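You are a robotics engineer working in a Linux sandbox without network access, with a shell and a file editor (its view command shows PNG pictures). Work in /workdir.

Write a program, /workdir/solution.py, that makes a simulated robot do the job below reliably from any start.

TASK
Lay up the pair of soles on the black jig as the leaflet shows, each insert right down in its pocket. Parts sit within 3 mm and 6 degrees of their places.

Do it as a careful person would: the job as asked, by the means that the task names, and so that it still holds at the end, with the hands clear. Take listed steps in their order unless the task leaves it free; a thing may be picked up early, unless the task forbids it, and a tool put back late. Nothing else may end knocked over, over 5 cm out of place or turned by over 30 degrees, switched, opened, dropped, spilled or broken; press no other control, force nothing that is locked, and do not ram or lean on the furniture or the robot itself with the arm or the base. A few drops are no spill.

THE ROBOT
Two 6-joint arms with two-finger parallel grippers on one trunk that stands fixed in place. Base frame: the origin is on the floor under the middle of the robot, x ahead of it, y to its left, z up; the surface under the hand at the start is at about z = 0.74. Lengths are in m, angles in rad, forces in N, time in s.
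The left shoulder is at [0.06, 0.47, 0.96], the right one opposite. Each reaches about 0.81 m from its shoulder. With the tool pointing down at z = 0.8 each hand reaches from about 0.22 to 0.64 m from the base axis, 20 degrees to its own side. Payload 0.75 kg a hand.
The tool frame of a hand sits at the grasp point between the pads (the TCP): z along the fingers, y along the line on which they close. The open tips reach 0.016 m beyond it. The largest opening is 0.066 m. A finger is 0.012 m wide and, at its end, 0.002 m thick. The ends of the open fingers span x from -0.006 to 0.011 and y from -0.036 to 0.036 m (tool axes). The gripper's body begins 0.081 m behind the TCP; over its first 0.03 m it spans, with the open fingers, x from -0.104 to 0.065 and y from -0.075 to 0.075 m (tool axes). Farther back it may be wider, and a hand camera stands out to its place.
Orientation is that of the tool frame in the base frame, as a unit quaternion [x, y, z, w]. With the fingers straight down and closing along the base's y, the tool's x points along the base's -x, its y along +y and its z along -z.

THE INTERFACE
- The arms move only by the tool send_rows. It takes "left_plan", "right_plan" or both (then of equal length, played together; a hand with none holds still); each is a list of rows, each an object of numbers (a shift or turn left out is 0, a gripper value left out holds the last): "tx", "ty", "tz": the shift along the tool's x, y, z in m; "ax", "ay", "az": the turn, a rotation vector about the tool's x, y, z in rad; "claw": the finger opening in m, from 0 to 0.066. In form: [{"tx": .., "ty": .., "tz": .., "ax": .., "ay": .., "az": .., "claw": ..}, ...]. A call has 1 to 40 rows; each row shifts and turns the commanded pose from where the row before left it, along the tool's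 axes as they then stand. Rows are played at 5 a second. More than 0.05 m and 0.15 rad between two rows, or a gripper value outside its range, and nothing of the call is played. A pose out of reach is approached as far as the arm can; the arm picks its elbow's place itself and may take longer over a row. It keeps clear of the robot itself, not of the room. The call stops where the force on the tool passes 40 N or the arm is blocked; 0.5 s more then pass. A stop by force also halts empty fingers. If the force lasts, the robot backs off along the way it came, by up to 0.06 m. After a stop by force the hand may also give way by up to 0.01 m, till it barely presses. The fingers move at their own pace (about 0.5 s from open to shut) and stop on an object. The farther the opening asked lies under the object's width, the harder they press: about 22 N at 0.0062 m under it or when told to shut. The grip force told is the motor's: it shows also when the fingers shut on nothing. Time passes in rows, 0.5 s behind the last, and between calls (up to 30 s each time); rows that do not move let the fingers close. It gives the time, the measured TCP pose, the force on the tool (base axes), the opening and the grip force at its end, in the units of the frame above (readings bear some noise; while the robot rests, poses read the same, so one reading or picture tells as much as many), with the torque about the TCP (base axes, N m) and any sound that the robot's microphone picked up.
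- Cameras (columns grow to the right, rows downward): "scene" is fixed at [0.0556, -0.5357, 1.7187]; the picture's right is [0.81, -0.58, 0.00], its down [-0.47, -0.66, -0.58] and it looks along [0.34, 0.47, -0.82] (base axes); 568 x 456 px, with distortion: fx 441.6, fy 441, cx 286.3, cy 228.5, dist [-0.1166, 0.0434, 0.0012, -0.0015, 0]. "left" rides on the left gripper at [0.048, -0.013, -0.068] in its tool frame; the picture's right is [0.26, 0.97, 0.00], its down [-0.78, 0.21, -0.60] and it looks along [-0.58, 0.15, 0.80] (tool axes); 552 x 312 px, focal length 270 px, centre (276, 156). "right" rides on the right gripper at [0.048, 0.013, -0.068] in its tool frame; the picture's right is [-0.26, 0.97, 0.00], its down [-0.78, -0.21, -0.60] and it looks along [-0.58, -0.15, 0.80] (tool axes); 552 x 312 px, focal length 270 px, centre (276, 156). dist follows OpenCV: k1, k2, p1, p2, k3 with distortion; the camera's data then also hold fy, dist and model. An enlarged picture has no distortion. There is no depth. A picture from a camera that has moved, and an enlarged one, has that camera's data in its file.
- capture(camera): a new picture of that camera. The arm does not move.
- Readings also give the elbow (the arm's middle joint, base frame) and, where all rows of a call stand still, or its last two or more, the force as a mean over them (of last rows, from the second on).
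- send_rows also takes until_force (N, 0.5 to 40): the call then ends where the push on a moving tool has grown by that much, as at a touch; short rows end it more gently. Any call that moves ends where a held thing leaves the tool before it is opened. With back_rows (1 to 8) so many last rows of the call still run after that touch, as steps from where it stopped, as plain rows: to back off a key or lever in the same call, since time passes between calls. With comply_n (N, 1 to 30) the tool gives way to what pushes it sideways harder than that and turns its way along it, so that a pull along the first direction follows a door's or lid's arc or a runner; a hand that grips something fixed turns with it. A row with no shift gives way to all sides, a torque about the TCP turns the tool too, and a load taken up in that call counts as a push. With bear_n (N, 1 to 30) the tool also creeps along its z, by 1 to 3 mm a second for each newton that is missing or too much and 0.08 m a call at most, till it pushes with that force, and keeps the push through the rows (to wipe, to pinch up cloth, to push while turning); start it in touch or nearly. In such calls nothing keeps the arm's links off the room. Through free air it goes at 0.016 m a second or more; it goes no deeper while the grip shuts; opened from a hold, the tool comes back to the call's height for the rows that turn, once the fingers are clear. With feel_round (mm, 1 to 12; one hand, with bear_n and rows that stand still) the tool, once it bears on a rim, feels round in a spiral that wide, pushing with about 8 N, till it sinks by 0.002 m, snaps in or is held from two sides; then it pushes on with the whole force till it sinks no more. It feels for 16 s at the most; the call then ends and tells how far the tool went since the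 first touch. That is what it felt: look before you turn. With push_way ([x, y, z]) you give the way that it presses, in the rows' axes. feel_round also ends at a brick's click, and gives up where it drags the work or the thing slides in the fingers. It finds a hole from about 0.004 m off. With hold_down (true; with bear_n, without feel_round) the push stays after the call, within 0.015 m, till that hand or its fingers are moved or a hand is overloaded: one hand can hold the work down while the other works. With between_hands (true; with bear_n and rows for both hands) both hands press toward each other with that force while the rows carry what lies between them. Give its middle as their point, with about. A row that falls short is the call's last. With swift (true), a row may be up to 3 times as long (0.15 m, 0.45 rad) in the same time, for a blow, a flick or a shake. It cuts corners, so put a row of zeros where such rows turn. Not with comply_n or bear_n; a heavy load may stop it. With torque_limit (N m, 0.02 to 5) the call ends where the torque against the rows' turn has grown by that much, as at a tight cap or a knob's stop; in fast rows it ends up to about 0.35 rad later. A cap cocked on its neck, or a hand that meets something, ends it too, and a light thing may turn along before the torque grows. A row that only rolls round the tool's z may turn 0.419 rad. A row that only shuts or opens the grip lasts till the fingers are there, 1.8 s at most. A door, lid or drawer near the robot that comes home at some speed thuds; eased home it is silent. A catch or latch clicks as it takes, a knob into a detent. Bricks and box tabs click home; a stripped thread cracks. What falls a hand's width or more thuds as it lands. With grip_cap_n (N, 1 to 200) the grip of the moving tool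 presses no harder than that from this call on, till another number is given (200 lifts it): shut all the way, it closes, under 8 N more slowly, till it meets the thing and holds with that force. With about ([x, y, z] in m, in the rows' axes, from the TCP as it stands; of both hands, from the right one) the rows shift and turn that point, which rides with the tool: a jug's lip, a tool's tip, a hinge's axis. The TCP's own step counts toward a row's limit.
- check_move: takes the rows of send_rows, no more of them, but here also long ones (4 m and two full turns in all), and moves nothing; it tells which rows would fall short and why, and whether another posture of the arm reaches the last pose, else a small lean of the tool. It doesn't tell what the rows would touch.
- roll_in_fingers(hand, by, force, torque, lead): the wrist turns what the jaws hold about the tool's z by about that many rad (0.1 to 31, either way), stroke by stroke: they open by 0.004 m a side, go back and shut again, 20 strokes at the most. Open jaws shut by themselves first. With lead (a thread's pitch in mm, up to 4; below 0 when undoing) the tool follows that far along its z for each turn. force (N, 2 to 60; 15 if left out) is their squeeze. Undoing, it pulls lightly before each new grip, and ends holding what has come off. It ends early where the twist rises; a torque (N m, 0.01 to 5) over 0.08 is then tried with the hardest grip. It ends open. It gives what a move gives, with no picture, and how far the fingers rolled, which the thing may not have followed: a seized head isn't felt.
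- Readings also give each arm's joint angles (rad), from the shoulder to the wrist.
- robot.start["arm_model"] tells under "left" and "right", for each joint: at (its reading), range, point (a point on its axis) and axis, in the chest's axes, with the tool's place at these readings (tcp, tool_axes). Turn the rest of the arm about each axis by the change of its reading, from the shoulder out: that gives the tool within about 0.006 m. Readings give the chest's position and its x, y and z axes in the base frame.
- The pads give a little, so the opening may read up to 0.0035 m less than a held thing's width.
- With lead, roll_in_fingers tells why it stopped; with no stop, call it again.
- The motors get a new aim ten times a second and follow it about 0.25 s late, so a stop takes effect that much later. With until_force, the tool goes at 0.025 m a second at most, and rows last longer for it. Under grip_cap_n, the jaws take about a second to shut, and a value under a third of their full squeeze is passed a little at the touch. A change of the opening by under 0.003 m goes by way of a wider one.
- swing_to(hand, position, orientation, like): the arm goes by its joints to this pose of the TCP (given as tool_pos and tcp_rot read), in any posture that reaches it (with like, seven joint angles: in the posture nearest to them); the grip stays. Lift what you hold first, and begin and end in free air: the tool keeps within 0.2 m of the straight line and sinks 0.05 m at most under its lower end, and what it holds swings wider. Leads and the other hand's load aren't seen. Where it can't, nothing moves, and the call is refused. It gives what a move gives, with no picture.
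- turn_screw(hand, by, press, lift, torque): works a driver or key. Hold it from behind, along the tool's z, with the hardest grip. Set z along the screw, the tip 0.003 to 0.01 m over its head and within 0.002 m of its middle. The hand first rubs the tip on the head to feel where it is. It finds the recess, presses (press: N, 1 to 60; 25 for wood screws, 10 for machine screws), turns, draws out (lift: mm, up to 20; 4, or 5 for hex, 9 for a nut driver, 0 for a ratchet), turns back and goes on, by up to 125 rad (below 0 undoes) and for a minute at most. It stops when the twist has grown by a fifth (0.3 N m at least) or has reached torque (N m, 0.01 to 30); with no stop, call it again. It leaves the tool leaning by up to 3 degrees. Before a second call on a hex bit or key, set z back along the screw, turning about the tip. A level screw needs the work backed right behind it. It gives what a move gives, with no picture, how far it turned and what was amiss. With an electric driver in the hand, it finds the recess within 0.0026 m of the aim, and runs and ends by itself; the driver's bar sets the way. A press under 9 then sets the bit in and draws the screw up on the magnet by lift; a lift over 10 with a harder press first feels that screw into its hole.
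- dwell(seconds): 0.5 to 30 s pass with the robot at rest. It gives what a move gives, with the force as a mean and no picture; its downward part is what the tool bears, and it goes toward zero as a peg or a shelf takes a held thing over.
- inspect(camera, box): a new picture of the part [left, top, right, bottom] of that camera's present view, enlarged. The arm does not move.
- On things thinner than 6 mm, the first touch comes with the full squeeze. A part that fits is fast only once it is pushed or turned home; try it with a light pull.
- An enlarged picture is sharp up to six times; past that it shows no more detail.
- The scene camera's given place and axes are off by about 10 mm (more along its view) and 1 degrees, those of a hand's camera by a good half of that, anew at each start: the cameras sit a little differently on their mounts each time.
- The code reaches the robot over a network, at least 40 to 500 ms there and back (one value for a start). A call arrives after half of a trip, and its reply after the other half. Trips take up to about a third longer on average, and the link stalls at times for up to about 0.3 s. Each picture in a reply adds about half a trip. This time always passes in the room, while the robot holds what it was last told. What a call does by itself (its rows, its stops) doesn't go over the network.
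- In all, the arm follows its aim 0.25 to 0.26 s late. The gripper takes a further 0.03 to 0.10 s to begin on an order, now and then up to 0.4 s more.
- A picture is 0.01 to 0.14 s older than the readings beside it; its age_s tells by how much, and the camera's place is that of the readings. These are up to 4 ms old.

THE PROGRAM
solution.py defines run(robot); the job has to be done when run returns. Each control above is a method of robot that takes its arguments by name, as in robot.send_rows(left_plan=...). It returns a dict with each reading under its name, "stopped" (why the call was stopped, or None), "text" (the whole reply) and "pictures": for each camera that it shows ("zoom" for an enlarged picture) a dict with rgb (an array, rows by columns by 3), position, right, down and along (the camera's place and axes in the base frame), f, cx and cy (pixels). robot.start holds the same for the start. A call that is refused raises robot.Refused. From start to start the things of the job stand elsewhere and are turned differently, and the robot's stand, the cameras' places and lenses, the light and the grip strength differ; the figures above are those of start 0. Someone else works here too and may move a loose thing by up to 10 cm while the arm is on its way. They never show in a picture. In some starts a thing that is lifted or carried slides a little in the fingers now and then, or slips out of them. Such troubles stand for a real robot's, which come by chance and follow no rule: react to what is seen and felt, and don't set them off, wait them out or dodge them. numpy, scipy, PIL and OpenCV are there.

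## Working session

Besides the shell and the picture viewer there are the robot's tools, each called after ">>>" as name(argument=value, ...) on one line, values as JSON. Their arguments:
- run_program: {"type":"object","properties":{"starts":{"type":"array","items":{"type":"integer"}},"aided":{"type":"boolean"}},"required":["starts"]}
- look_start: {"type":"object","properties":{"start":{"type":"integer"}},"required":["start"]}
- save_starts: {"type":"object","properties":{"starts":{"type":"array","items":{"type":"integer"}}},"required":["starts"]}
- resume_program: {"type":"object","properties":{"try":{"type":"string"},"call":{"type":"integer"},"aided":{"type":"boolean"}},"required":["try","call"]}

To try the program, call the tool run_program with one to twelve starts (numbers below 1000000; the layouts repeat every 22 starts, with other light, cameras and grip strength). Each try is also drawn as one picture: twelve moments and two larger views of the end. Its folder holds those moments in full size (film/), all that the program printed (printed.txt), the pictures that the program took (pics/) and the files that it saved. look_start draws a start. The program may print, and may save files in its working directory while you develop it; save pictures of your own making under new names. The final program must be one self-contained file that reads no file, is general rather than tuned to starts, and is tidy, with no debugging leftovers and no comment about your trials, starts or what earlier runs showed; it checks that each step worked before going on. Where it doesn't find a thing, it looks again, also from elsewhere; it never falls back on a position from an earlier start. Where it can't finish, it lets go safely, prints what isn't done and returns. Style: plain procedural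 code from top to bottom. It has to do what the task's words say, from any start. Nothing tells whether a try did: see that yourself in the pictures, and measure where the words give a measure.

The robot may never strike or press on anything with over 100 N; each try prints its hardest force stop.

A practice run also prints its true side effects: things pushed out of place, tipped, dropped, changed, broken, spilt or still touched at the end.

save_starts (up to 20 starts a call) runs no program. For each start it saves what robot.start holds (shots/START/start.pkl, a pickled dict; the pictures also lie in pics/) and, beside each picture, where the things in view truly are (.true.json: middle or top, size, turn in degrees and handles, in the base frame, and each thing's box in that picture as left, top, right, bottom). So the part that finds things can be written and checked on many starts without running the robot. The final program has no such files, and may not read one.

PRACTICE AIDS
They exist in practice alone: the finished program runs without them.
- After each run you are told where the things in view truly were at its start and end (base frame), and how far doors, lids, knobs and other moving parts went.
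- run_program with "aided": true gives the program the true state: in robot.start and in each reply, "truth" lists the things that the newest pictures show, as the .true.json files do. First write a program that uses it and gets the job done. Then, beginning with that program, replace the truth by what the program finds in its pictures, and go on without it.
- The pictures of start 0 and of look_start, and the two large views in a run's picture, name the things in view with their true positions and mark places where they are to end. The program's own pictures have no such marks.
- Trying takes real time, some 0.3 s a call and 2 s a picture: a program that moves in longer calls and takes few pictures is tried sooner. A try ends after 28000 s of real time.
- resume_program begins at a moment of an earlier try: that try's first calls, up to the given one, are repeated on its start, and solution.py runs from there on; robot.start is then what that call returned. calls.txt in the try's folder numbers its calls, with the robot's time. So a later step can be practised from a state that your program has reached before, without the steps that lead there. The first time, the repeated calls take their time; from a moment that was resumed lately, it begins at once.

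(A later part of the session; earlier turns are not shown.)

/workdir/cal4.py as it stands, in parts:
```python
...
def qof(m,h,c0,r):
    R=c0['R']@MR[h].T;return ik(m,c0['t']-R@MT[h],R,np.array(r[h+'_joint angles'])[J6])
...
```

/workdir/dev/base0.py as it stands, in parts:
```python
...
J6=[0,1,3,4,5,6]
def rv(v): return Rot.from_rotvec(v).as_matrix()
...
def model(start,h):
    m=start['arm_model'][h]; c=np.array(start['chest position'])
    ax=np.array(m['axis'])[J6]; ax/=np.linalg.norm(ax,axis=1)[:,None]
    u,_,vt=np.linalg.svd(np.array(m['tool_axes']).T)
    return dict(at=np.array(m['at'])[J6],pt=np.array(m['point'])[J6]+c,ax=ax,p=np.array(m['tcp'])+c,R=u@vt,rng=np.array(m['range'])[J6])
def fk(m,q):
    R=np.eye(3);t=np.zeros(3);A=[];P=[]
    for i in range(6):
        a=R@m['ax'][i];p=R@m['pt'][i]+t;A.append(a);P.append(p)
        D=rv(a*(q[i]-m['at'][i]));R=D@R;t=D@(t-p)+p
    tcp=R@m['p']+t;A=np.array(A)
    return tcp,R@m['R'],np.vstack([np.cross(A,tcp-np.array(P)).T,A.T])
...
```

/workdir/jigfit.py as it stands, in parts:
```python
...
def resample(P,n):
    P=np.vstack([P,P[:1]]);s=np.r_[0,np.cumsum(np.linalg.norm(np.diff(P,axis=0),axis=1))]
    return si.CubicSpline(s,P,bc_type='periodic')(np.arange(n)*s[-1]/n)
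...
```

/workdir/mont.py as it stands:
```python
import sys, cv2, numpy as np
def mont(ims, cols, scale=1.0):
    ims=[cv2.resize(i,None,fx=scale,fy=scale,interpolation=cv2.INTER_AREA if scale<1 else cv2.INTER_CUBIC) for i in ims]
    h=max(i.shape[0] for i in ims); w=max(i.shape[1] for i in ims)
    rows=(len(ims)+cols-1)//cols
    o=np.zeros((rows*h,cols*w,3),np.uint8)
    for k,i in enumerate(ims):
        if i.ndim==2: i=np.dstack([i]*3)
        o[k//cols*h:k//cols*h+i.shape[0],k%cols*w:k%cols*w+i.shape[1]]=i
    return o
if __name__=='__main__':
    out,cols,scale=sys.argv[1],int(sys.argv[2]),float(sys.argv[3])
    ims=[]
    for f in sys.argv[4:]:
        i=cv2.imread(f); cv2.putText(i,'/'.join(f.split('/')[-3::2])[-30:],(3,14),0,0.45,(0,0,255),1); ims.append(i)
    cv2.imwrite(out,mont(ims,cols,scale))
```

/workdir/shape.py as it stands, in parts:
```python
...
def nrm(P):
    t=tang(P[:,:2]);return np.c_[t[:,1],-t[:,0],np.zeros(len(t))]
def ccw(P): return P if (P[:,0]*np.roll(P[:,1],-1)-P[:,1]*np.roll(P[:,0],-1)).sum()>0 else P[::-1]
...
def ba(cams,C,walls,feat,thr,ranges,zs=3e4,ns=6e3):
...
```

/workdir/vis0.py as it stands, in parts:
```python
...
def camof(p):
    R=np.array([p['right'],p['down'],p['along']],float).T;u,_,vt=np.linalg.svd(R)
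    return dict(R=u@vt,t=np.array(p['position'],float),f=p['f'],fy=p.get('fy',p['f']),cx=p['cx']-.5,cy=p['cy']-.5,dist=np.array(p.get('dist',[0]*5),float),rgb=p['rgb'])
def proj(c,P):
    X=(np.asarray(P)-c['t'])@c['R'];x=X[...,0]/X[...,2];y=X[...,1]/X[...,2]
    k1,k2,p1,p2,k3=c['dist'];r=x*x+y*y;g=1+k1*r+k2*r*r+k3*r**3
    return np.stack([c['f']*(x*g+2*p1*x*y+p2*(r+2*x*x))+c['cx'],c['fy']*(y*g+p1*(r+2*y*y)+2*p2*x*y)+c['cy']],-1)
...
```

View /workdir/tmp/a.png

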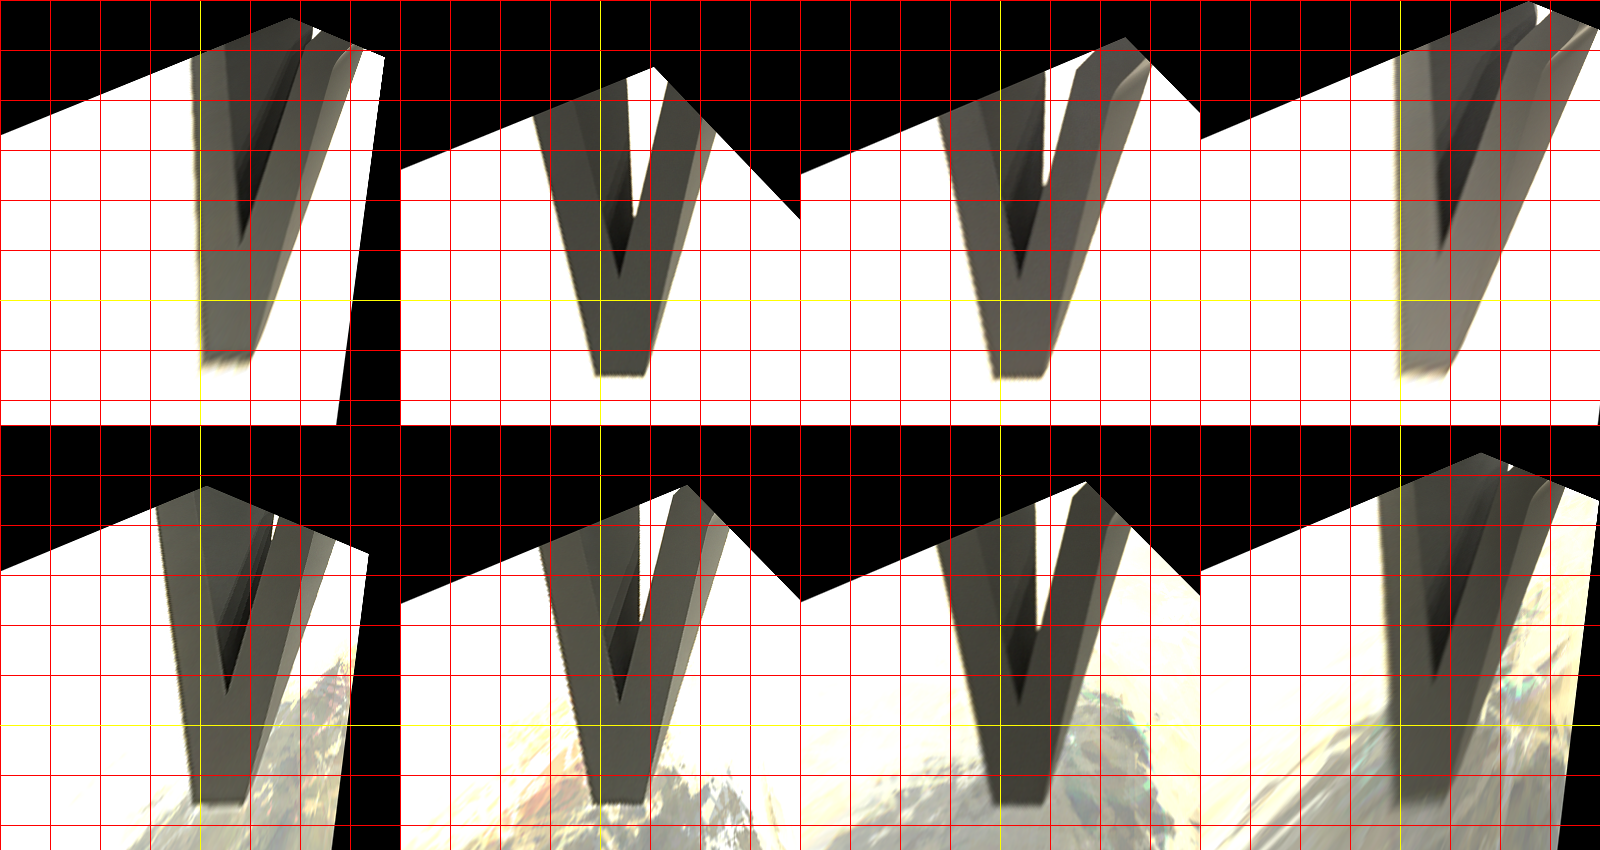

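```bash
cd /workdir && cat id1.py; sed -n '/^def run/,$p' solution.py; python - <<'E'
import pickle,numpy as np
np.set_printoptions(precision=4,suppress=True,linewidth=200)
for s in range(11):
    st=pickle.load(open(f'shots/{s}/start.pkl','rb'));m=st['arm_model']
    print(s,st['chest position'],np.array(m['left']['point'])[1],np.array(m['right']['point'])[1],st['left_tool_pos'])
for k,v in m['left'].items(): print(k,np.array(v).tolist())
print(m['right']['range'],st['chest axes'])
E
```

```text
from cal4 import *
import sys
from mont import mont
ims=[]
for run in sys.argv[1:]:
    L=pickle.load(open(run+'/log.pkl','rb'));h='left';m=model(L[0][2],h);C=[];Q=[];Q2=[]
    for i,l in enumerate(L):
        if l[0]=='capture':
            r=L[i-1][2];C.append(l[3][h]);Q.append(qof(m,h,camof(l[2]['pictures'][h]),r));Q2.append(np.array(r[h+'_joint angles'])[J6])
    C,Q,Q2=[(np.array(x)-C[0])*1000 for x in(C,Q,Q2)]
    for j in range(6):
        im=np.full((300,280,3),255,np.uint8);s=2.8*5/np.abs([2,5,4,4,2,3][j])*.6;mid=C[:,j].mean()
        for y in range(-100,100,10): cv2.line(im,(0,int(150-(y-mid)*s)),(280,int(150-(y-mid)*s)),(220,220,220))
        for A,col in((C,(0,0,0)),(Q,(255,0,0)),(Q2,(0,0,255))): cv2.polylines(im,[np.int32(np.c_[np.arange(len(A))*6,150-(A[:,j]-mid)*s]*16)],False,col,1,cv2.LINE_AA,4)
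        ims.append(im)
wr('a',mont(ims,6))
def run(robot):
    init(robot)
    goto('right',[0.30,-0.55,1.0],ori(0,0))
    goto('left',[0.5,0.01,0.86],ori(0,33,True))
    h='left';q0=S[h]['q'].copy();st=np.array([2,-5,4,4,2,3])*1e-3
    call('dwell',seconds=2);call('capture',camera=h)
    k=0
    for s in [1]*9+[0,0]+[-1]*14+[0,0]+[1]*12+[-3,3,-3,3,-6,6]:
        k+=s
        if s: call('send_rows',left_plan=rows_for(h,[q0+k*st])+[{}])
        else: call('dwell',seconds=4)
        call('capture',camera=h)
    save()
0 [0.0, -0.0001, 0.9598] [0.06 0.47 0.  ] [ 0.06 -0.47  0.  ] [0.321, 0.1473, 1.0083]
1 [0.0001, -0.0, 0.96] [0.06 0.47 0.  ] [ 0.06 -0.47  0.  ] [0.3414, 0.0869, 1.0384]
2 [0.0, 0.0, 0.9599] [0.06 0.47 0.  ] [ 0.06 -0.47  0.  ] [0.2798, 0.071, 1.0485]
3 [0.0001, 0.0002, 0.9602] [0.06 0.47 0.  ] [ 0.06 -0.47  0.  ] [0.2851, 0.0436, 1.0817]
4 [0.0001, 0.0002, 0.96] [0.06 0.47 0.  ] [ 0.06 -0.47  0.  ] [0.3454, 0.0687, 0.984]
5 [0.0001, 0.0001, 0.9598] [0.06 0.47 0.  ] [ 0.06 -0.47  0.  ] [0.2843, 0.0476, 1.0427]
6 [-0.0, 0.0001, 0.9601] [0.06 0.47 0.  ] [ 0.06 -0.47  0.  ] [0.2767, 0.0832, 1.0551]
7 [-0.0002, -0.0002, 0.96] [0.06 0.47 0.  ] [ 0.06 -0.47  0.  ] [0.3508, 0.0343, 1.0262]
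8 [0.0001, -0.0, 0.9598] [0.06 0.47 0.  ] [ 0.06 -0.47  0.  ] [0.3464, 0.0668, 1.0353]
9 [-0.0, -0.0001, 0.96] [0.06 0.47 0.  ] [ 0.06 -0.47  0.  ] [0.2806, 0.0673, 1.0633]
10 [-0.0, -0.0, 0.9601] [0.06 0.47 0.  ] [ 0.06 -0.47  0.  ] [0.3416, 0.0853, 1.0022]
at [0.93846, 0.43389, 0.0, 1.15384, 0.00157, 1.5708, 0.93375]
range [[-3.05433, 3.05433], [-1.81514, 1.22173], [0.0, 0.0], [0.03491, 3.10669], [-3.05433, 3.05433], [-1.8326, 2.19911], [-3.05433, 3.05433]]
point [[0.06, 0.47, -0.048], [0.06, 0.47, 0.0], [0.06, 0.47, 0.0], [0.1665, 0.3247, 0.2472], [0.2847, 0.1634, 0.2438], [0.3438, 0.0827, 0.2421], [0.3426, 0.0841, 0.1374]]
axis [[0.0, 0.0, -1.0], [0.8066, 0.5911, 0.0], [0.0, 0.0, 0.0], [0.8066, 0.5911, 0.0], [-0.591, 0.8065, 0.017], [0.8066, 0.5911, -0.0016], [0.0113, -0.0127, 0.9999]]
slides [False, False, False, False, False, False, False]
tcp [0.3416, 0.0853, 0.0424]
tool_axes [[-0.9999, 0.0037, 0.0106], [0.0038, 0.9999, 0.0126], [-0.0105, 0.0127, -0.9999]]
[[-3.05433, 3.05433], [-1.81514, 1.22173], [0.0, 0.0], [0.03491, 3.10669], [-3.05433, 3.05433], [-1.8326, 2.19911], [-3.05433, 3.05433]] [[1.0, 0.0, 0.0], [0.0, 1.0, 0.0], [0.0, 0.0, 1.0]]
```

```bash
cd /workdir && cat > t.py <<'E'
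from cal4 import *
np.set_printoptions(precision=1,suppress=True,linewidth=200,formatter={'float':lambda x:f'{x:6.1f}'})
for run in['runs/008_start0','runs/008_start4']:
    L=pickle.load(open(run+'/log.pkl','rb'));h='left';m=model(L[0][2],h);C=[];Q=[];Q2=[]
    for i,l in enumerate(L):
        if l[0]=='capture':
            r=L[i-1][2];C.append(l[3][h]);Q.append(qof(m,h,camof(l[2]['pictures'][h]),r));Q2.append(np.array(r[h+'_joint angles'])[J6])
    print(C[0]*1000)
    for c,q,q2 in list(zip(C,Q,Q2))[:40]: print((c-C[0])*1000,(q-Q[0])*1000,(q-c)*1000)
E
python t.py
```

```text
[ 946.6  917.0  880.3 -535.7 1048.5 -1993.5]
[   0.0    0.0    0.0    0.0    0.0    0.0] [   0.0    0.0    0.0    0.0    0.0    0.0] [  -4.1   -1.5   -2.0    4.3   11.8   -5.4]
[   2.0   -5.0    4.0    4.0    2.0    3.0] [   3.9   -0.5    1.9   -0.4   -1.8    8.5] [  -2.2    3.0   -4.1   -0.1    8.1    0.1]
[   4.0  -10.0    8.0    8.0    4.0    6.0] [   6.8   -0.3    1.5   -0.8   -1.3   12.2] [  -1.2    8.2   -8.6   -4.5    6.6    0.8]
[   6.0  -15.0   12.0   12.0    6.0    9.0] [   6.7   -0.9    3.0   13.0    0.4   11.6] [  -3.4   12.6  -11.0    5.3    6.3   -2.8]
[   8.0  -20.0   16.0   16.0    8.0   12.0] [   8.2   -0.9    8.8   13.0    0.7   11.6] [  -3.9   17.6   -9.3    1.2    4.6   -5.8]
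[  10.0  -25.0   20.0   20.0   10.0   15.0] [  10.2   -2.0   23.2   14.3   -5.9   19.5] [  -3.9   21.5    1.1   -1.5   -4.1   -0.9]
[  12.0  -30.0   24.0   24.0   12.0   18.0] [  13.1   -2.6   25.6   20.3   -1.1   22.2] [  -3.0   25.8   -0.4    0.5   -1.3   -1.2]
[  14.0  -35.0   28.0   28.0   14.0   21.0] [  17.6   -8.2   29.7   20.3   -1.8   23.9] [  -0.5   25.3   -0.3   -3.4   -3.9   -2.4]
[  16.0  -40.0   32.0   32.0   16.0   24.0] [  18.6  -12.3   30.0   25.5   10.7   26.3] [  -1.4   26.2   -4.0   -2.3    6.6   -3.0]
[  18.0  -45.0   36.0   36.0   18.0   27.0] [  21.3  -12.7   30.9   25.3   10.3   30.6] [  -0.7   30.8   -7.2   -6.5    4.1   -1.8]
[  18.0  -45.0   36.0   36.0   18.0   27.0] [  21.9  -15.5   32.2   25.6   10.8   30.3] [  -0.1   28.0   -5.9   -6.1    4.6   -2.1]
[  18.0  -45.0   36.0   36.0   18.0   27.0] [  21.9  -19.1   34.9   25.6   10.6   30.7] [  -0.2   24.4   -3.1   -6.1    4.4   -1.7]
[  16.0  -40.0   32.0   32.0   16.0   24.0] [  21.9  -19.3   34.1   26.4   11.0   30.5] [   1.9   19.2    0.1   -1.3    6.8    1.1]
[  14.0  -35.0   28.0   28.0   14.0   21.0] [  22.1  -18.4   30.5   26.9    6.1   24.3] [   4.0   15.1    0.5    3.1    3.9   -2.1]
[  12.0  -30.0   24.0   24.0   12.0   18.0] [  19.6  -18.2   30.0   26.3    1.3   23.9] [   3.5   10.3    3.9    6.6    1.1    0.6]
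[  10.0  -25.0   20.0   20.0   10.0   15.0] [  18.3  -17.5   25.4   21.1    1.8   21.8] [   4.2    6.0    3.4    5.4    3.6    1.4]
[   8.0  -20.0   16.0   16.0    8.0   12.0] [  15.7  -17.1   23.9   14.6   -1.1   20.9] [   3.6    1.4    5.9    2.9    2.7    3.5]
[   6.0  -15.0   12.0   12.0    6.0    9.0] [  14.7  -14.9   16.3   11.5   -0.0   17.3] [   4.7   -1.4    2.2    3.7    5.8    2.9]
[   4.0  -10.0    8.0    8.0    4.0    6.0] [  10.8  -14.7   18.1    8.2   -9.8   13.6] [   2.7   -6.2    8.1    4.4   -2.0    2.2]
[   2.0   -5.0    4.0    4.0    2.0    3.0] [   8.2   -2.7    3.3    1.4   -2.1    6.6] [   2.1    0.8   -2.7    1.6    7.8   -1.8]
[   0.0    0.0    0.0    0.0    0.0    0.0] [   6.8   -1.4    0.3    1.0   -4.5    5.8] [   2.7   -2.9   -1.8    5.2    7.3    0.4]
[  -2.0    5.0   -4.0   -4.0   -2.0   -3.0] [   5.9   -1.0    3.4  -11.7  -14.0    6.7] [   3.8   -7.5    5.3   -3.5   -0.1    4.3]
[  -4.0   10.0   -8.0   -8.0   -4.0   -6.0] [   4.3    7.3   -1.4  -10.9  -12.8    3.1] [   4.2   -4.2    4.6    1.4    3.0    3.7]
[  -6.0   15.0  -12.0  -12.0   -6.0   -9.0] [   0.1   11.5   -4.2  -11.3  -12.3    0.3] [   2.0   -5.0    5.7    5.0    5.5    3.9]
[  -8.0   20.0  -16.0  -16.0   -8.0  -12.0] [  -1.5   12.1   -4.9  -13.1  -20.8   -3.6] [   2.4   -9.4    9.1    7.1   -1.0    3.0]
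[ -10.0   25.0  -20.0  -20.0  -10.0  -15.0] [  -2.5   20.3   -9.4  -18.9  -17.3   -6.7] [   3.5   -6.2    8.5    5.3    4.6    2.9]
[ -10.0   25.0  -20.0  -20.0  -10.0  -15.0] [  -2.9   21.2  -11.6  -19.3  -16.9   -6.6] [   3.0   -5.3    6.4    4.9    4.9    3.0]
[ -10.0   25.0  -20.0  -20.0  -10.0  -15.0] [  -3.1   22.1  -12.8  -19.9  -16.7   -6.2] [   2.9   -4.4    5.1    4.3    5.1    3.4]
[  -8.0   20.0  -16.0  -16.0   -8.0  -12.0] [  -3.1   22.8  -14.1  -19.9  -15.7   -6.5] [   0.8    1.3   -0.1    0.3    4.1    0.1]
[  -6.0   15.0  -12.0  -12.0   -6.0   -9.0] [  -3.2   21.9   -2.8  -19.9  -22.9    1.2] [  -1.2    5.4    7.2   -3.7   -5.0    4.8]
[  -4.0   10.0   -8.0   -8.0   -4.0   -6.0] [  -1.8   19.8    0.4  -19.4  -20.3    2.4] [  -1.9    8.3    6.3   -7.1   -4.5    3.0]
[  -2.0    5.0   -4.0   -4.0   -2.0   -3.0] [  -1.6   19.2    2.4  -10.6  -20.3    3.0] [  -3.7   12.7    4.4   -2.3   -6.5    0.6]
[   0.0    0.0    0.0    0.0    0.0    0.0] [   0.9   20.0    5.0  -10.2  -17.2    2.8] [  -3.2   18.5    3.0   -5.9   -5.4   -2.6]
[   2.0   -5.0    4.0    4.0    2.0    3.0] [   2.4   18.6    9.0   -5.3  -16.8    3.7] [  -3.7   22.1    3.0   -5.0   -7.0   -4.7]
[   4.0  -10.0    8.0    8.0    4.0    6.0] [   5.1   18.6    7.8    0.5   -0.9    6.8] [  -3.0   27.1   -2.2   -3.2    6.9   -4.6]
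[   6.0  -15.0   12.0   12.0    6.0    9.0] [   6.7   17.3    8.2   12.3    0.5    9.3] [  -3.3   30.8   -5.8    4.6    6.3   -5.1]
[   8.0  -20.0   16.0   16.0    8.0   12.0] [   9.9   10.5    9.5   12.0    0.5   10.5] [  -2.2   29.0   -8.6    0.3    4.4   -6.9]
[  10.0  -25.0   20.0   20.0   10.0   15.0] [  10.3    3.9   15.2   14.2    0.3   15.5] [  -3.8   27.4   -6.9   -1.6    2.2   -4.9]
[  12.0  -30.0   24.0   24.0   12.0   18.0] [  14.2   -4.7   25.2   13.8   -0.5   23.5] [  -1.9   23.8   -0.8   -6.0   -0.7    0.1]
[  14.0  -35.0   28.0   28.0   14.0   21.0] [  16.5   -8.1   25.5   20.9    5.6   24.5] [  -1.6   25.4   -4.6   -2.8    3.4   -1.9]
[ 947.1  918.9  877.5 -535.8 1049.6 -1993.4]
[   0.0    0.0    0.0    0.0    0.0    0.0] [   0.0    0.0    0.0    0.0    0.0    0.0] [   2.0  -12.0   17.6    1.9   -3.0    5.6]
[   2.0   -5.0    4.0    4.0    2.0    3.0] [  -0.7    1.2   -1.5    4.9    0.7   -2.7] [  -0.7   -5.8   12.1    2.8   -4.2   -0.1]
[   4.0  -10.0    8.0    8.0    4.0    6.0] [  -0.5    1.1   -1.6    4.0    2.3   -0.7] [  -2.5   -0.9    8.0   -2.1   -4.7   -1.1]
[   6.0  -15.0   12.0   12.0    6.0    9.0] [   0.8   -0.1    0.5   11.3    2.4    1.1] [  -3.2    2.9    6.1    1.1   -6.6   -2.3]
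[   8.0  -20.0   16.0   16.0    8.0   12.0] [   5.2   -0.7    1.5   11.3    2.8    4.5] [  -0.8    7.3    3.0   -2.9   -8.2   -1.8]
[  10.0  -25.0   20.0   20.0   10.0   15.0] [   6.3    0.2   -0.4   18.5   14.2    9.2] [  -1.7   13.2   -2.8    0.4    1.2   -0.2]
[  12.0  -30.0   24.0   24.0   12.0   18.0] [   8.4   -1.4    1.5   18.8   13.7   10.2] [  -1.6   16.6   -4.9   -3.3   -1.2   -2.2]
[  14.0  -35.0   28.0   28.0   14.0   21.0] [   9.0   -2.1    7.2   31.0   14.1   11.8] [  -3.0   20.9   -3.2    4.9   -2.9   -3.6]
[  16.0  -40.0   32.0   32.0   16.0   24.0] [  12.2   -4.8   14.7   30.9   14.1   12.9] [  -1.8   23.2    0.3    0.8   -4.8   -5.5]
[  18.0  -45.0   36.0   36.0   18.0   27.0] [  13.2   -9.9   17.9   37.0   15.0   22.4] [  -2.8   23.0   -0.5    2.8   -6.0    1.0]
[  18.0  -45.0   36.0   36.0   18.0   27.0] [  13.9  -13.8   22.5   37.4   15.0   23.3] [  -2.1   19.1    4.0    3.2   -5.9    1.9]
[  18.0  -45.0   36.0   36.0   18.0   27.0] [  14.1  -16.2   22.5   37.9   16.5   22.8] [  -1.9   16.8    4.1    3.7   -4.5    1.4]
[  16.0  -40.0   32.0   32.0   16.0   24.0] [  14.2  -18.1   22.9   36.8   21.5   22.8] [   0.2    9.9    8.5    6.6    2.5    4.4]
[  14.0  -35.0   28.0   28.0   14.0   21.0] [  14.5  -17.8   20.1   25.9   21.0   21.7] [   2.5    5.2    9.7   -0.3    4.0    6.4]
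[  12.0  -30.0   24.0   24.0   12.0   18.0] [  14.0  -16.2   13.1   26.7   21.8   15.5] [   4.0    1.8    6.7    4.6    6.9    3.2]
[  10.0  -25.0   20.0   20.0   10.0   15.0] [  10.1  -16.8   13.5   23.8   11.6   10.2] [   2.2   -3.9   11.1    5.6   -1.4    0.8]
[   8.0  -20.0   16.0   16.0    8.0   12.0] [   9.4  -16.1   10.4   15.7   11.1    9.3] [   3.5   -8.1   12.0    1.6    0.1    2.9]
[   6.0  -15.0   12.0   12.0    6.0    9.0] [   7.8  -11.0    0.8   15.9   12.6    6.5] [   3.8   -8.0    6.4    5.8    3.6    3.1]
[   4.0  -10.0    8.0    8.0    4.0    6.0] [   4.9   -7.3   -2.9    7.4    3.4    3.7] [   3.0   -9.4    6.6    1.3   -3.6    3.4]
[   2.0   -5.0    4.0    4.0    2.0    3.0] [   4.5   -5.5   -1.5    3.3    1.9    4.0] [   4.5  -12.5   12.0    1.1   -3.0    6.6]
[   0.0    0.0    0.0    0.0    0.0    0.0] [   1.4    2.4  -10.5    3.6    2.9    0.5] [   3.4   -9.6    7.1    5.5   -0.0    6.2]
[  -2.0    5.0   -4.0   -4.0   -2.0   -3.0] [  -1.4    6.0  -14.3    3.0    3.1  -10.7] [   2.7  -11.0    7.3    8.8    2.1   -2.1]
[  -4.0   10.0   -8.0   -8.0   -4.0   -6.0] [  -1.9   15.5  -18.9  -10.7    2.8  -10.1] [   4.1   -6.5    6.7   -0.9    3.8    1.6]
[  -6.0   15.0  -12.0  -12.0   -6.0   -9.0] [  -3.1   21.8  -25.8  -10.7    3.0  -10.5] [   4.9   -5.2    3.8    3.2    6.0    4.2]
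[  -8.0   20.0  -16.0  -16.0   -8.0  -12.0] [  -7.8   21.4  -24.2  -10.9   -7.6  -19.3] [   2.2  -10.6    9.4    7.0   -2.6   -1.7]
[ -10.0   25.0  -20.0  -20.0  -10.0  -15.0] [  -8.7   27.9  -29.3  -13.1   -5.8  -22.7] [   3.3   -9.1    8.3    8.7    1.2   -2.0]
[ -10.0   25.0  -20.0  -20.0  -10.0  -15.0] [  -9.3   29.4  -32.1  -13.6   -5.3  -22.7] [   2.7   -7.6    5.5    8.3    1.7   -2.0]
[ -10.0   25.0  -20.0  -20.0  -10.0  -15.0] [  -9.7   30.5  -33.7  -13.8   -5.3  -22.5] [   2.3   -6.5    3.9    8.1    1.7   -1.8]
[  -8.0   20.0  -16.0  -16.0   -8.0  -12.0] [  -9.8   29.9  -32.2  -14.6   -5.9  -21.9] [   0.2   -2.1    1.4    3.3   -0.9   -4.3]
[  -6.0   15.0  -12.0  -12.0   -6.0   -9.0] [  -9.8   30.0  -29.2  -12.0   -2.0  -13.0] [  -1.8    2.9    0.4    1.8    1.1    1.6]
[  -4.0   10.0   -8.0   -8.0   -4.0   -6.0] [  -8.4   29.9  -26.2  -12.3   -2.3   -9.1] [  -2.4    7.9   -0.6   -2.5   -1.3    2.5]
[  -2.0    5.0   -4.0   -4.0   -2.0   -3.0] [  -7.5   29.8  -23.9   -2.5    2.9   -9.0] [  -3.5   12.7   -2.4    3.4    1.9   -0.4]
[   0.0    0.0    0.0    0.0    0.0    0.0] [  -2.9   29.0  -23.3   -3.2    5.8   -8.3] [  -0.8   17.0   -5.7   -1.3    2.8   -2.7]
[   2.0   -5.0    4.0    4.0    2.0    3.0] [  -2.6   26.9  -10.9   -0.5    4.6   -2.6] [  -2.6   19.9    2.7   -2.6   -0.4    0.0]
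[   4.0  -10.0    8.0    8.0    4.0    6.0] [  -2.0   22.4   -5.6   10.4    4.7   -0.4] [  -4.0   20.4    4.0    4.2   -2.3   -0.8]
[   6.0  -15.0   12.0   12.0    6.0    9.0] [   1.8   18.2   -2.8   10.0    4.2    3.1] [  -2.2   21.1    2.8   -0.1   -4.8   -0.3]
[   8.0  -20.0   16.0   16.0    8.0   12.0] [   2.9   14.7    0.4   16.4   10.9    4.6] [  -3.1   22.7    2.0    2.3   -0.1   -1.8]
[  10.0  -25.0   20.0   20.0   10.0   15.0] [   5.8   10.1    2.4   16.6   10.8   11.5] [  -2.2   23.1    0.0   -1.6   -2.2    2.1]
[  12.0  -30.0   24.0   24.0   12.0   18.0] [  10.0    5.0    9.7   16.2   10.3   16.5] [   0.1   23.0    3.2   -6.0   -4.6    4.1]
[  14.0  -35.0   28.0   28.0   14.0   21.0] [  10.0   -2.7   14.0   25.9   15.3   14.6] [  -1.9   20.3    3.5   -0.2   -1.7   -0.8]
```

```bash
cd /workdir && cat > t.py <<'E'
from cal4 import *
np.set_printoptions(precision=2,suppress=True,linewidth=200)
for run in['runs/008_start0','runs/008_start4','runs/008_start10']:
    L=pickle.load(open(run+'/log.pkl','rb'));h='left';m=model(L[0][2],h);E=[];T=[];E2=[]
    for i,l in enumerate(L):
        if l[0]=='capture':
            r=L[i-1][2];q=qof(m,h,camof(l[2]['pictures'][h]),r);J=fk(m,q)[2];E.append(l[3][h]-q);E2.append(l[3][h]-np.array(r[h+'_joint angles'])[J6]);T.append(J.T@np.r_[r[h+'_ft_force'],r[h+'_torque']])
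    E,E2,T=map(np.array,(E,E2,T))
    for A in(E,E2):
        o=[np.polyfit(A[:,j],T[:,j],1) for j in range(6)];print(np.array(o).T.round(2).tolist(),np.array([np.std(T[:,j]-np.polyval(o[j],A[:,j])) for j in range(6)]),T.std(0))
    print((E-E2).std(0)*1000)
E
python t.py
```

```text
[[303.63, -9.11, -251.77, -50.29, -294.63, -10.79], [0.41, 0.44, -0.67, 0.04, -1.56, 0.0]] [1.02 1.08 2.91 0.23 2.77 0.05] [1.34 1.09 3.28 0.32 3.07 0.06]
[[270.74, -8.06, -271.97, -49.25, -302.83, -11.05], [0.52, 0.41, 2.1, -0.06, -2.9, 0.03]] [1.04 1.08 2.81 0.24 2.76 0.05] [1.34 1.09 3.28 0.32 3.07 0.06]
[0.67 0.92 1.34 0.58 0.6  0.62]
[[399.33, 5.83, -416.64, -46.73, -479.04, -7.15], [0.3, 0.67, -2.21, 0.0, 0.01, 0.0]] [0.8  1.1  2.43 0.26 2.64 0.05] [1.35 1.1  3.35 0.3  3.1  0.05]
[[393.24, 6.11, -389.19, -43.94, -489.29, -6.83], [0.11, 0.7, 1.44, -0.09, -1.92, 0.03]] [0.79 1.1  2.5  0.27 2.62 0.05] [1.35 1.1  3.35 0.3  3.1  0.05]
[0.55 0.75 1.16 0.67 0.87 0.81]
[[441.14, 13.69, -326.47, -64.8, -318.79, -11.03], [0.66, 0.93, 6.33, -0.11, -4.01, 0.05]] [0.88 1.07 2.56 0.25 3.19 0.05] [1.51 1.08 3.55 0.33 3.37 0.07]
[[414.81, 14.02, -337.18, -66.27, -273.09, -11.28], [0.06, 0.82, 1.93, -0.14, -1.79, 0.04]] [0.89 1.07 2.43 0.25 3.24 0.05] [1.51 1.08 3.55 0.33 3.37 0.07]
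[0.63 0.9  1.53 0.74 1.03 0.71]
```

```bash
cd /workdir && cat > shape4.py <<'E'
from shape import *
from scipy.spatial import cKDTree
M,S,cm,co=pickle.load(open('tmp/shape2.pkl','rb'))
for c in cm+co:
    a=c['rgb'].astype(np.float32);dark=(a.max(2)<62)&(np.ptp(a,axis=2)<18);dark=cv2.morphologyEx(dark.astype(np.uint8),cv2.MORPH_OPEN,np.ones((9,9)));c['bad']=cv2.dilate(dark,np.ones((13,13))).astype(np.float32)
T=dict(ot=S['ot'].copy(),it=S['ot']-nrm(S['ot'])*.003)
ba(co,T,[(['ot'],1),(['it'],-1)],None,6,(3,3,2,2),zs=4e3,ns=2e3)
d=T['it']-T['ot'];print('it-ot n',np.percentile((d*nrm(T['ot'])).sum(1)*1000,[10,50,90]),'z',np.percentile(d[:,2]*1000,[10,50,90]))
O=np.load('tmp/O1.npy')*.9937;O=ccw(np.c_[O[:,0],.06-O[:,1]])
ref=resample(O,2000);N=nrm(ref)[:,:2];tree=cKDTree(ref)
def tf(P,x): return np.c_[P[:,:2]@rv([0,0,x[2]])[:2,:2].T+x[:2],P[:,2]]
def dist(P): i=tree.query(P[:,:2])[1];return ((P[:,:2]-ref[i])*N[i]).sum(1)
X={}
for k,P in(('top',M['top']),('ot',T['ot']),('it',T['it']),('ot_sil',S['ot'])):
    s=least_squares(lambda x:(dist(tf(P,x))-x[3])*1000,np.zeros(4),x_scale=1e-3,diff_step=None);X[k]=s.x;print(k,s.x*1000,'rms',s.fun.std(),'max',abs(s.fun).max())
print('jig',O.min(0)*1000,O.max(0)*1000)
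M={k:tf(P,X['top']) for k,P in M.items()};T={k:tf(P,X['ot']) for k,P in T.items()}
for k,P in M.items():
    print(k,(P.min(0)+P.max(0))*500,np.ptp(P,axis=0)*1000,np.linalg.lstsq(np.c_[P[:,:2],np.ones(len(P))*1e-3],P[:,2],rcond=None)[0])
for k,w in(('heel',[35,35,17.4]),('shank',[61,17,6]),('pad',[37,47,12])):
    P=M[k]*1000
    def f(x):
        q=np.abs((P[:,:2]-x[:2])@rv([0,0,x[5]*(k!='heel')])[:2,:2])-x[2:4]/2+x[4];return np.linalg.norm(np.maximum(q,0),axis=1)+np.minimum(q.max(1),0)-x[4]
    s=least_squares(f,np.r_[P[:,:2].mean(0),w,0]);print(k,s.x,s.fun.std())
for k,P in T.items():
    o=np.argsort(P[:,0]);print(k,np.interp(np.arange(-110,111,10),P[o,0]*1000,ndi.gaussian_filter1d(P[o,2],1)*1000).round(1))
pickle.dump((M,T,O),open('tmp/shape4.pkl','wb'))
# waist
for k,P in(('mid',M['top']),('out',T['ot'])):
    Q=resample(P[:,:2],3000);A=Q[(Q[:,1]>0)&(abs(Q[:,0]+.03)<.03)];B=Q[(Q[:,1]<0)&(abs(Q[:,0]+.03)<.03)];D=np.linalg.norm(A[:,None]-B,axis=2);i,j=np.unravel_index(D.argmin(),D.shape);print(k,A[i]*1000,B[j]*1000,D.min()*1000)
E
python shape4.py
```

```text
3 med 0.313 {'ot': 1536, 'it': 1491}
3 med 0.158 {'ot': 1538, 'it': 1493}
2 med 0.175 {'ot': 1539, 'it': 1491}
2 med 0.164 {'ot': 1538, 'it': 1491}
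cam shift [0.1267 0.1143 0.2195 0.512  0.3241 1.085 ]
it-ot n [-3.4178 -3.1846 -3.0174] z [-1.263  -0.9442 -0.3368]
top [ 1.7743 -1.5411  0.4099 -2.3821] rms 0.16588388085936173 max 0.8876474488284363
ot [-5.1756  0.2278  2.5615  1.2691] rms 0.22757931812797788 max 1.5600867102521083
it [-5.1912  0.3039  2.8923 -1.92  ] rms 0.22554859580363898 max 1.2363452340948924
ot_sil [-5.1407  0.2585  2.6569  1.1915] rms 0.20785119491974943 max 1.4522636872212602
jig [-113.3278  -40.2989] [112.68    38.9881]
top [-0.4629 -0.8083 16.5491] [220.5464  74.4599  10.3112] [-0.0481 -0.0006 16.21  ]
heel [-80.1464  -2.4287  20.8275] [34.7234 34.5686  1.5637] [-0.0439 -0.0004 17.3191]
shank [-18.5007  -8.1097  17.7238] [61.109  17.0754  2.8352] [-0.0472 -0.0063 16.8112]
pad [50.1316 -0.8713 14.3665] [37.0699 47.0085  1.9317] [-0.0509 -0.0028 16.9442]
heel [-80.1607  -2.4158  34.7336  34.5564  17.2683   0.    ] 0.017283989466289486
shank [-18.4608  -8.1107  61.0953  16.9793   6.8028   0.0001] 0.045617045283706435
pad [50.1343 -0.8793 36.9995 46.9393 12.769   0.0002] 0.03539358019868976
ot [16.3 16.1 16.  15.9 15.8 15.5 15.  14.2 13.3 12.4 11.8 11.4 11.1 10.7 10.3 10.1 10.1 10.2 10.3 10.6 11.1 12.  13.7]
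it [15.  15.2 15.3 15.2 15.1 14.8 14.2 13.4 12.5 11.7 11.1 10.7 10.4 10.   9.7  9.5  9.4  9.4  9.5  9.7 10.2 11.3 12.9]
mid [-31.0962  16.704 ] [-32.8452 -32.2952] 49.03038862125713
out [-30.5396  20.2414] [-32.6659 -35.8205] 56.1022005314667
```

```bash
cd /workdir
cat > t.py <<'E'
from shape import *
from mont import mont
from scipy.optimize import minimize
F=pickle.load(open('tmp/fing.pkl','rb'))
def mask(c,w,st,sc=2):
    m=np.zeros((312//sc,552//sc),np.uint8)
    for sy in(-1,1):
        V=np.array([[[x,sy*(w/2+y),z] for x,y in((x0,y0),(x1,y0),(x2,y1),(x0,y1))] for z,x0,x1,x2,y0,y1 in st*1e-3])
        for A,B in zip(V,V[1:]):
            A=np.vstack([A,B]);t=np.linspace(0,1,12)[:,None,None,None];P=(A[:,None]*t+A[None]*(1-t)).reshape(-1,3);P=P[((P-c['t'])@c['R'])[:,2]>.004]
            if len(P)>2: cv2.fillConvexPoly(m,cv2.convexHull(np.int32((proj(c,P)+.5)/sc*16-8)),1,8,4)
    return m
st=np.array([[15.5,-1.5,9,9,0,2],[-42,-15.5,23,23,4,17],[-50,-17,32,32,8,22],[-66,-20,32,32,8,24]],float)
ims=[]
for k,c in F.items():
    if k[0] in(0,7,10,4):
        im=np.clip(c['rgb']*1.6,0,255).astype(np.uint8);m=mask(c,k[2],st,1);cv2.drawContours(im,cv2.findContours(m,1,1)[0],-1,(255,0,0));ims.append(im)
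wr('a',mont(ims,3))
M,T,O=pickle.load(open('tmp/shape4.pkl','rb'))
P=resample(M['top'][:,:2],960);P=np.roll(P,-np.argmin(P[:,0]),0);Q=P[::20];R=resample(Q,960)
from scipy.spatial import cKDTree
d=cKDTree(resample(M['top'][:,:2],20000)).query(R)[0];print(d.max(),d.mean());print((Q*1000).round(1).tolist())
E
python t.py
```

```text
0.00012032440181448877 2.053948803403076e-05
[[-110.8, -1.8], [-108.9, -12.2], [-103.4, -21.2], [-94.9, -27.6], [-84.8, -30.6], [-74.2, -31.1], [-63.5, -31.3], [-52.9, -31.6], [-42.3, -31.9], [-31.7, -32.3], [-21.1, -33.0], [-10.5, -34.2], [0.0, -35.4], [10.6, -36.5], [21.2, -37.1], [31.8, -37.7], [42.5, -38.0], [53.1, -37.5], [63.4, -35.2], [73.4, -31.5], [83.0, -26.9], [91.9, -21.2], [100.0, -14.2], [106.4, -5.8], [109.9, 4.2], [107.4, 14.4], [100.1, 22.1], [91.0, 27.5], [81.1, 31.3], [70.8, 34.0], [60.3, 35.7], [49.7, 36.4], [39.2, 35.7], [29.1, 32.2], [19.3, 28.2], [9.2, 24.9], [-1.0, 21.8], [-11.2, 18.9], [-21.6, 17.0], [-32.3, 16.8], [-42.8, 18.4], [-53.0, 21.1], [-63.3, 23.9], [-73.7, 26.0], [-84.3, 26.3], [-94.6, 23.7], [-103.1, 17.5], [-108.8, 8.6]]
```

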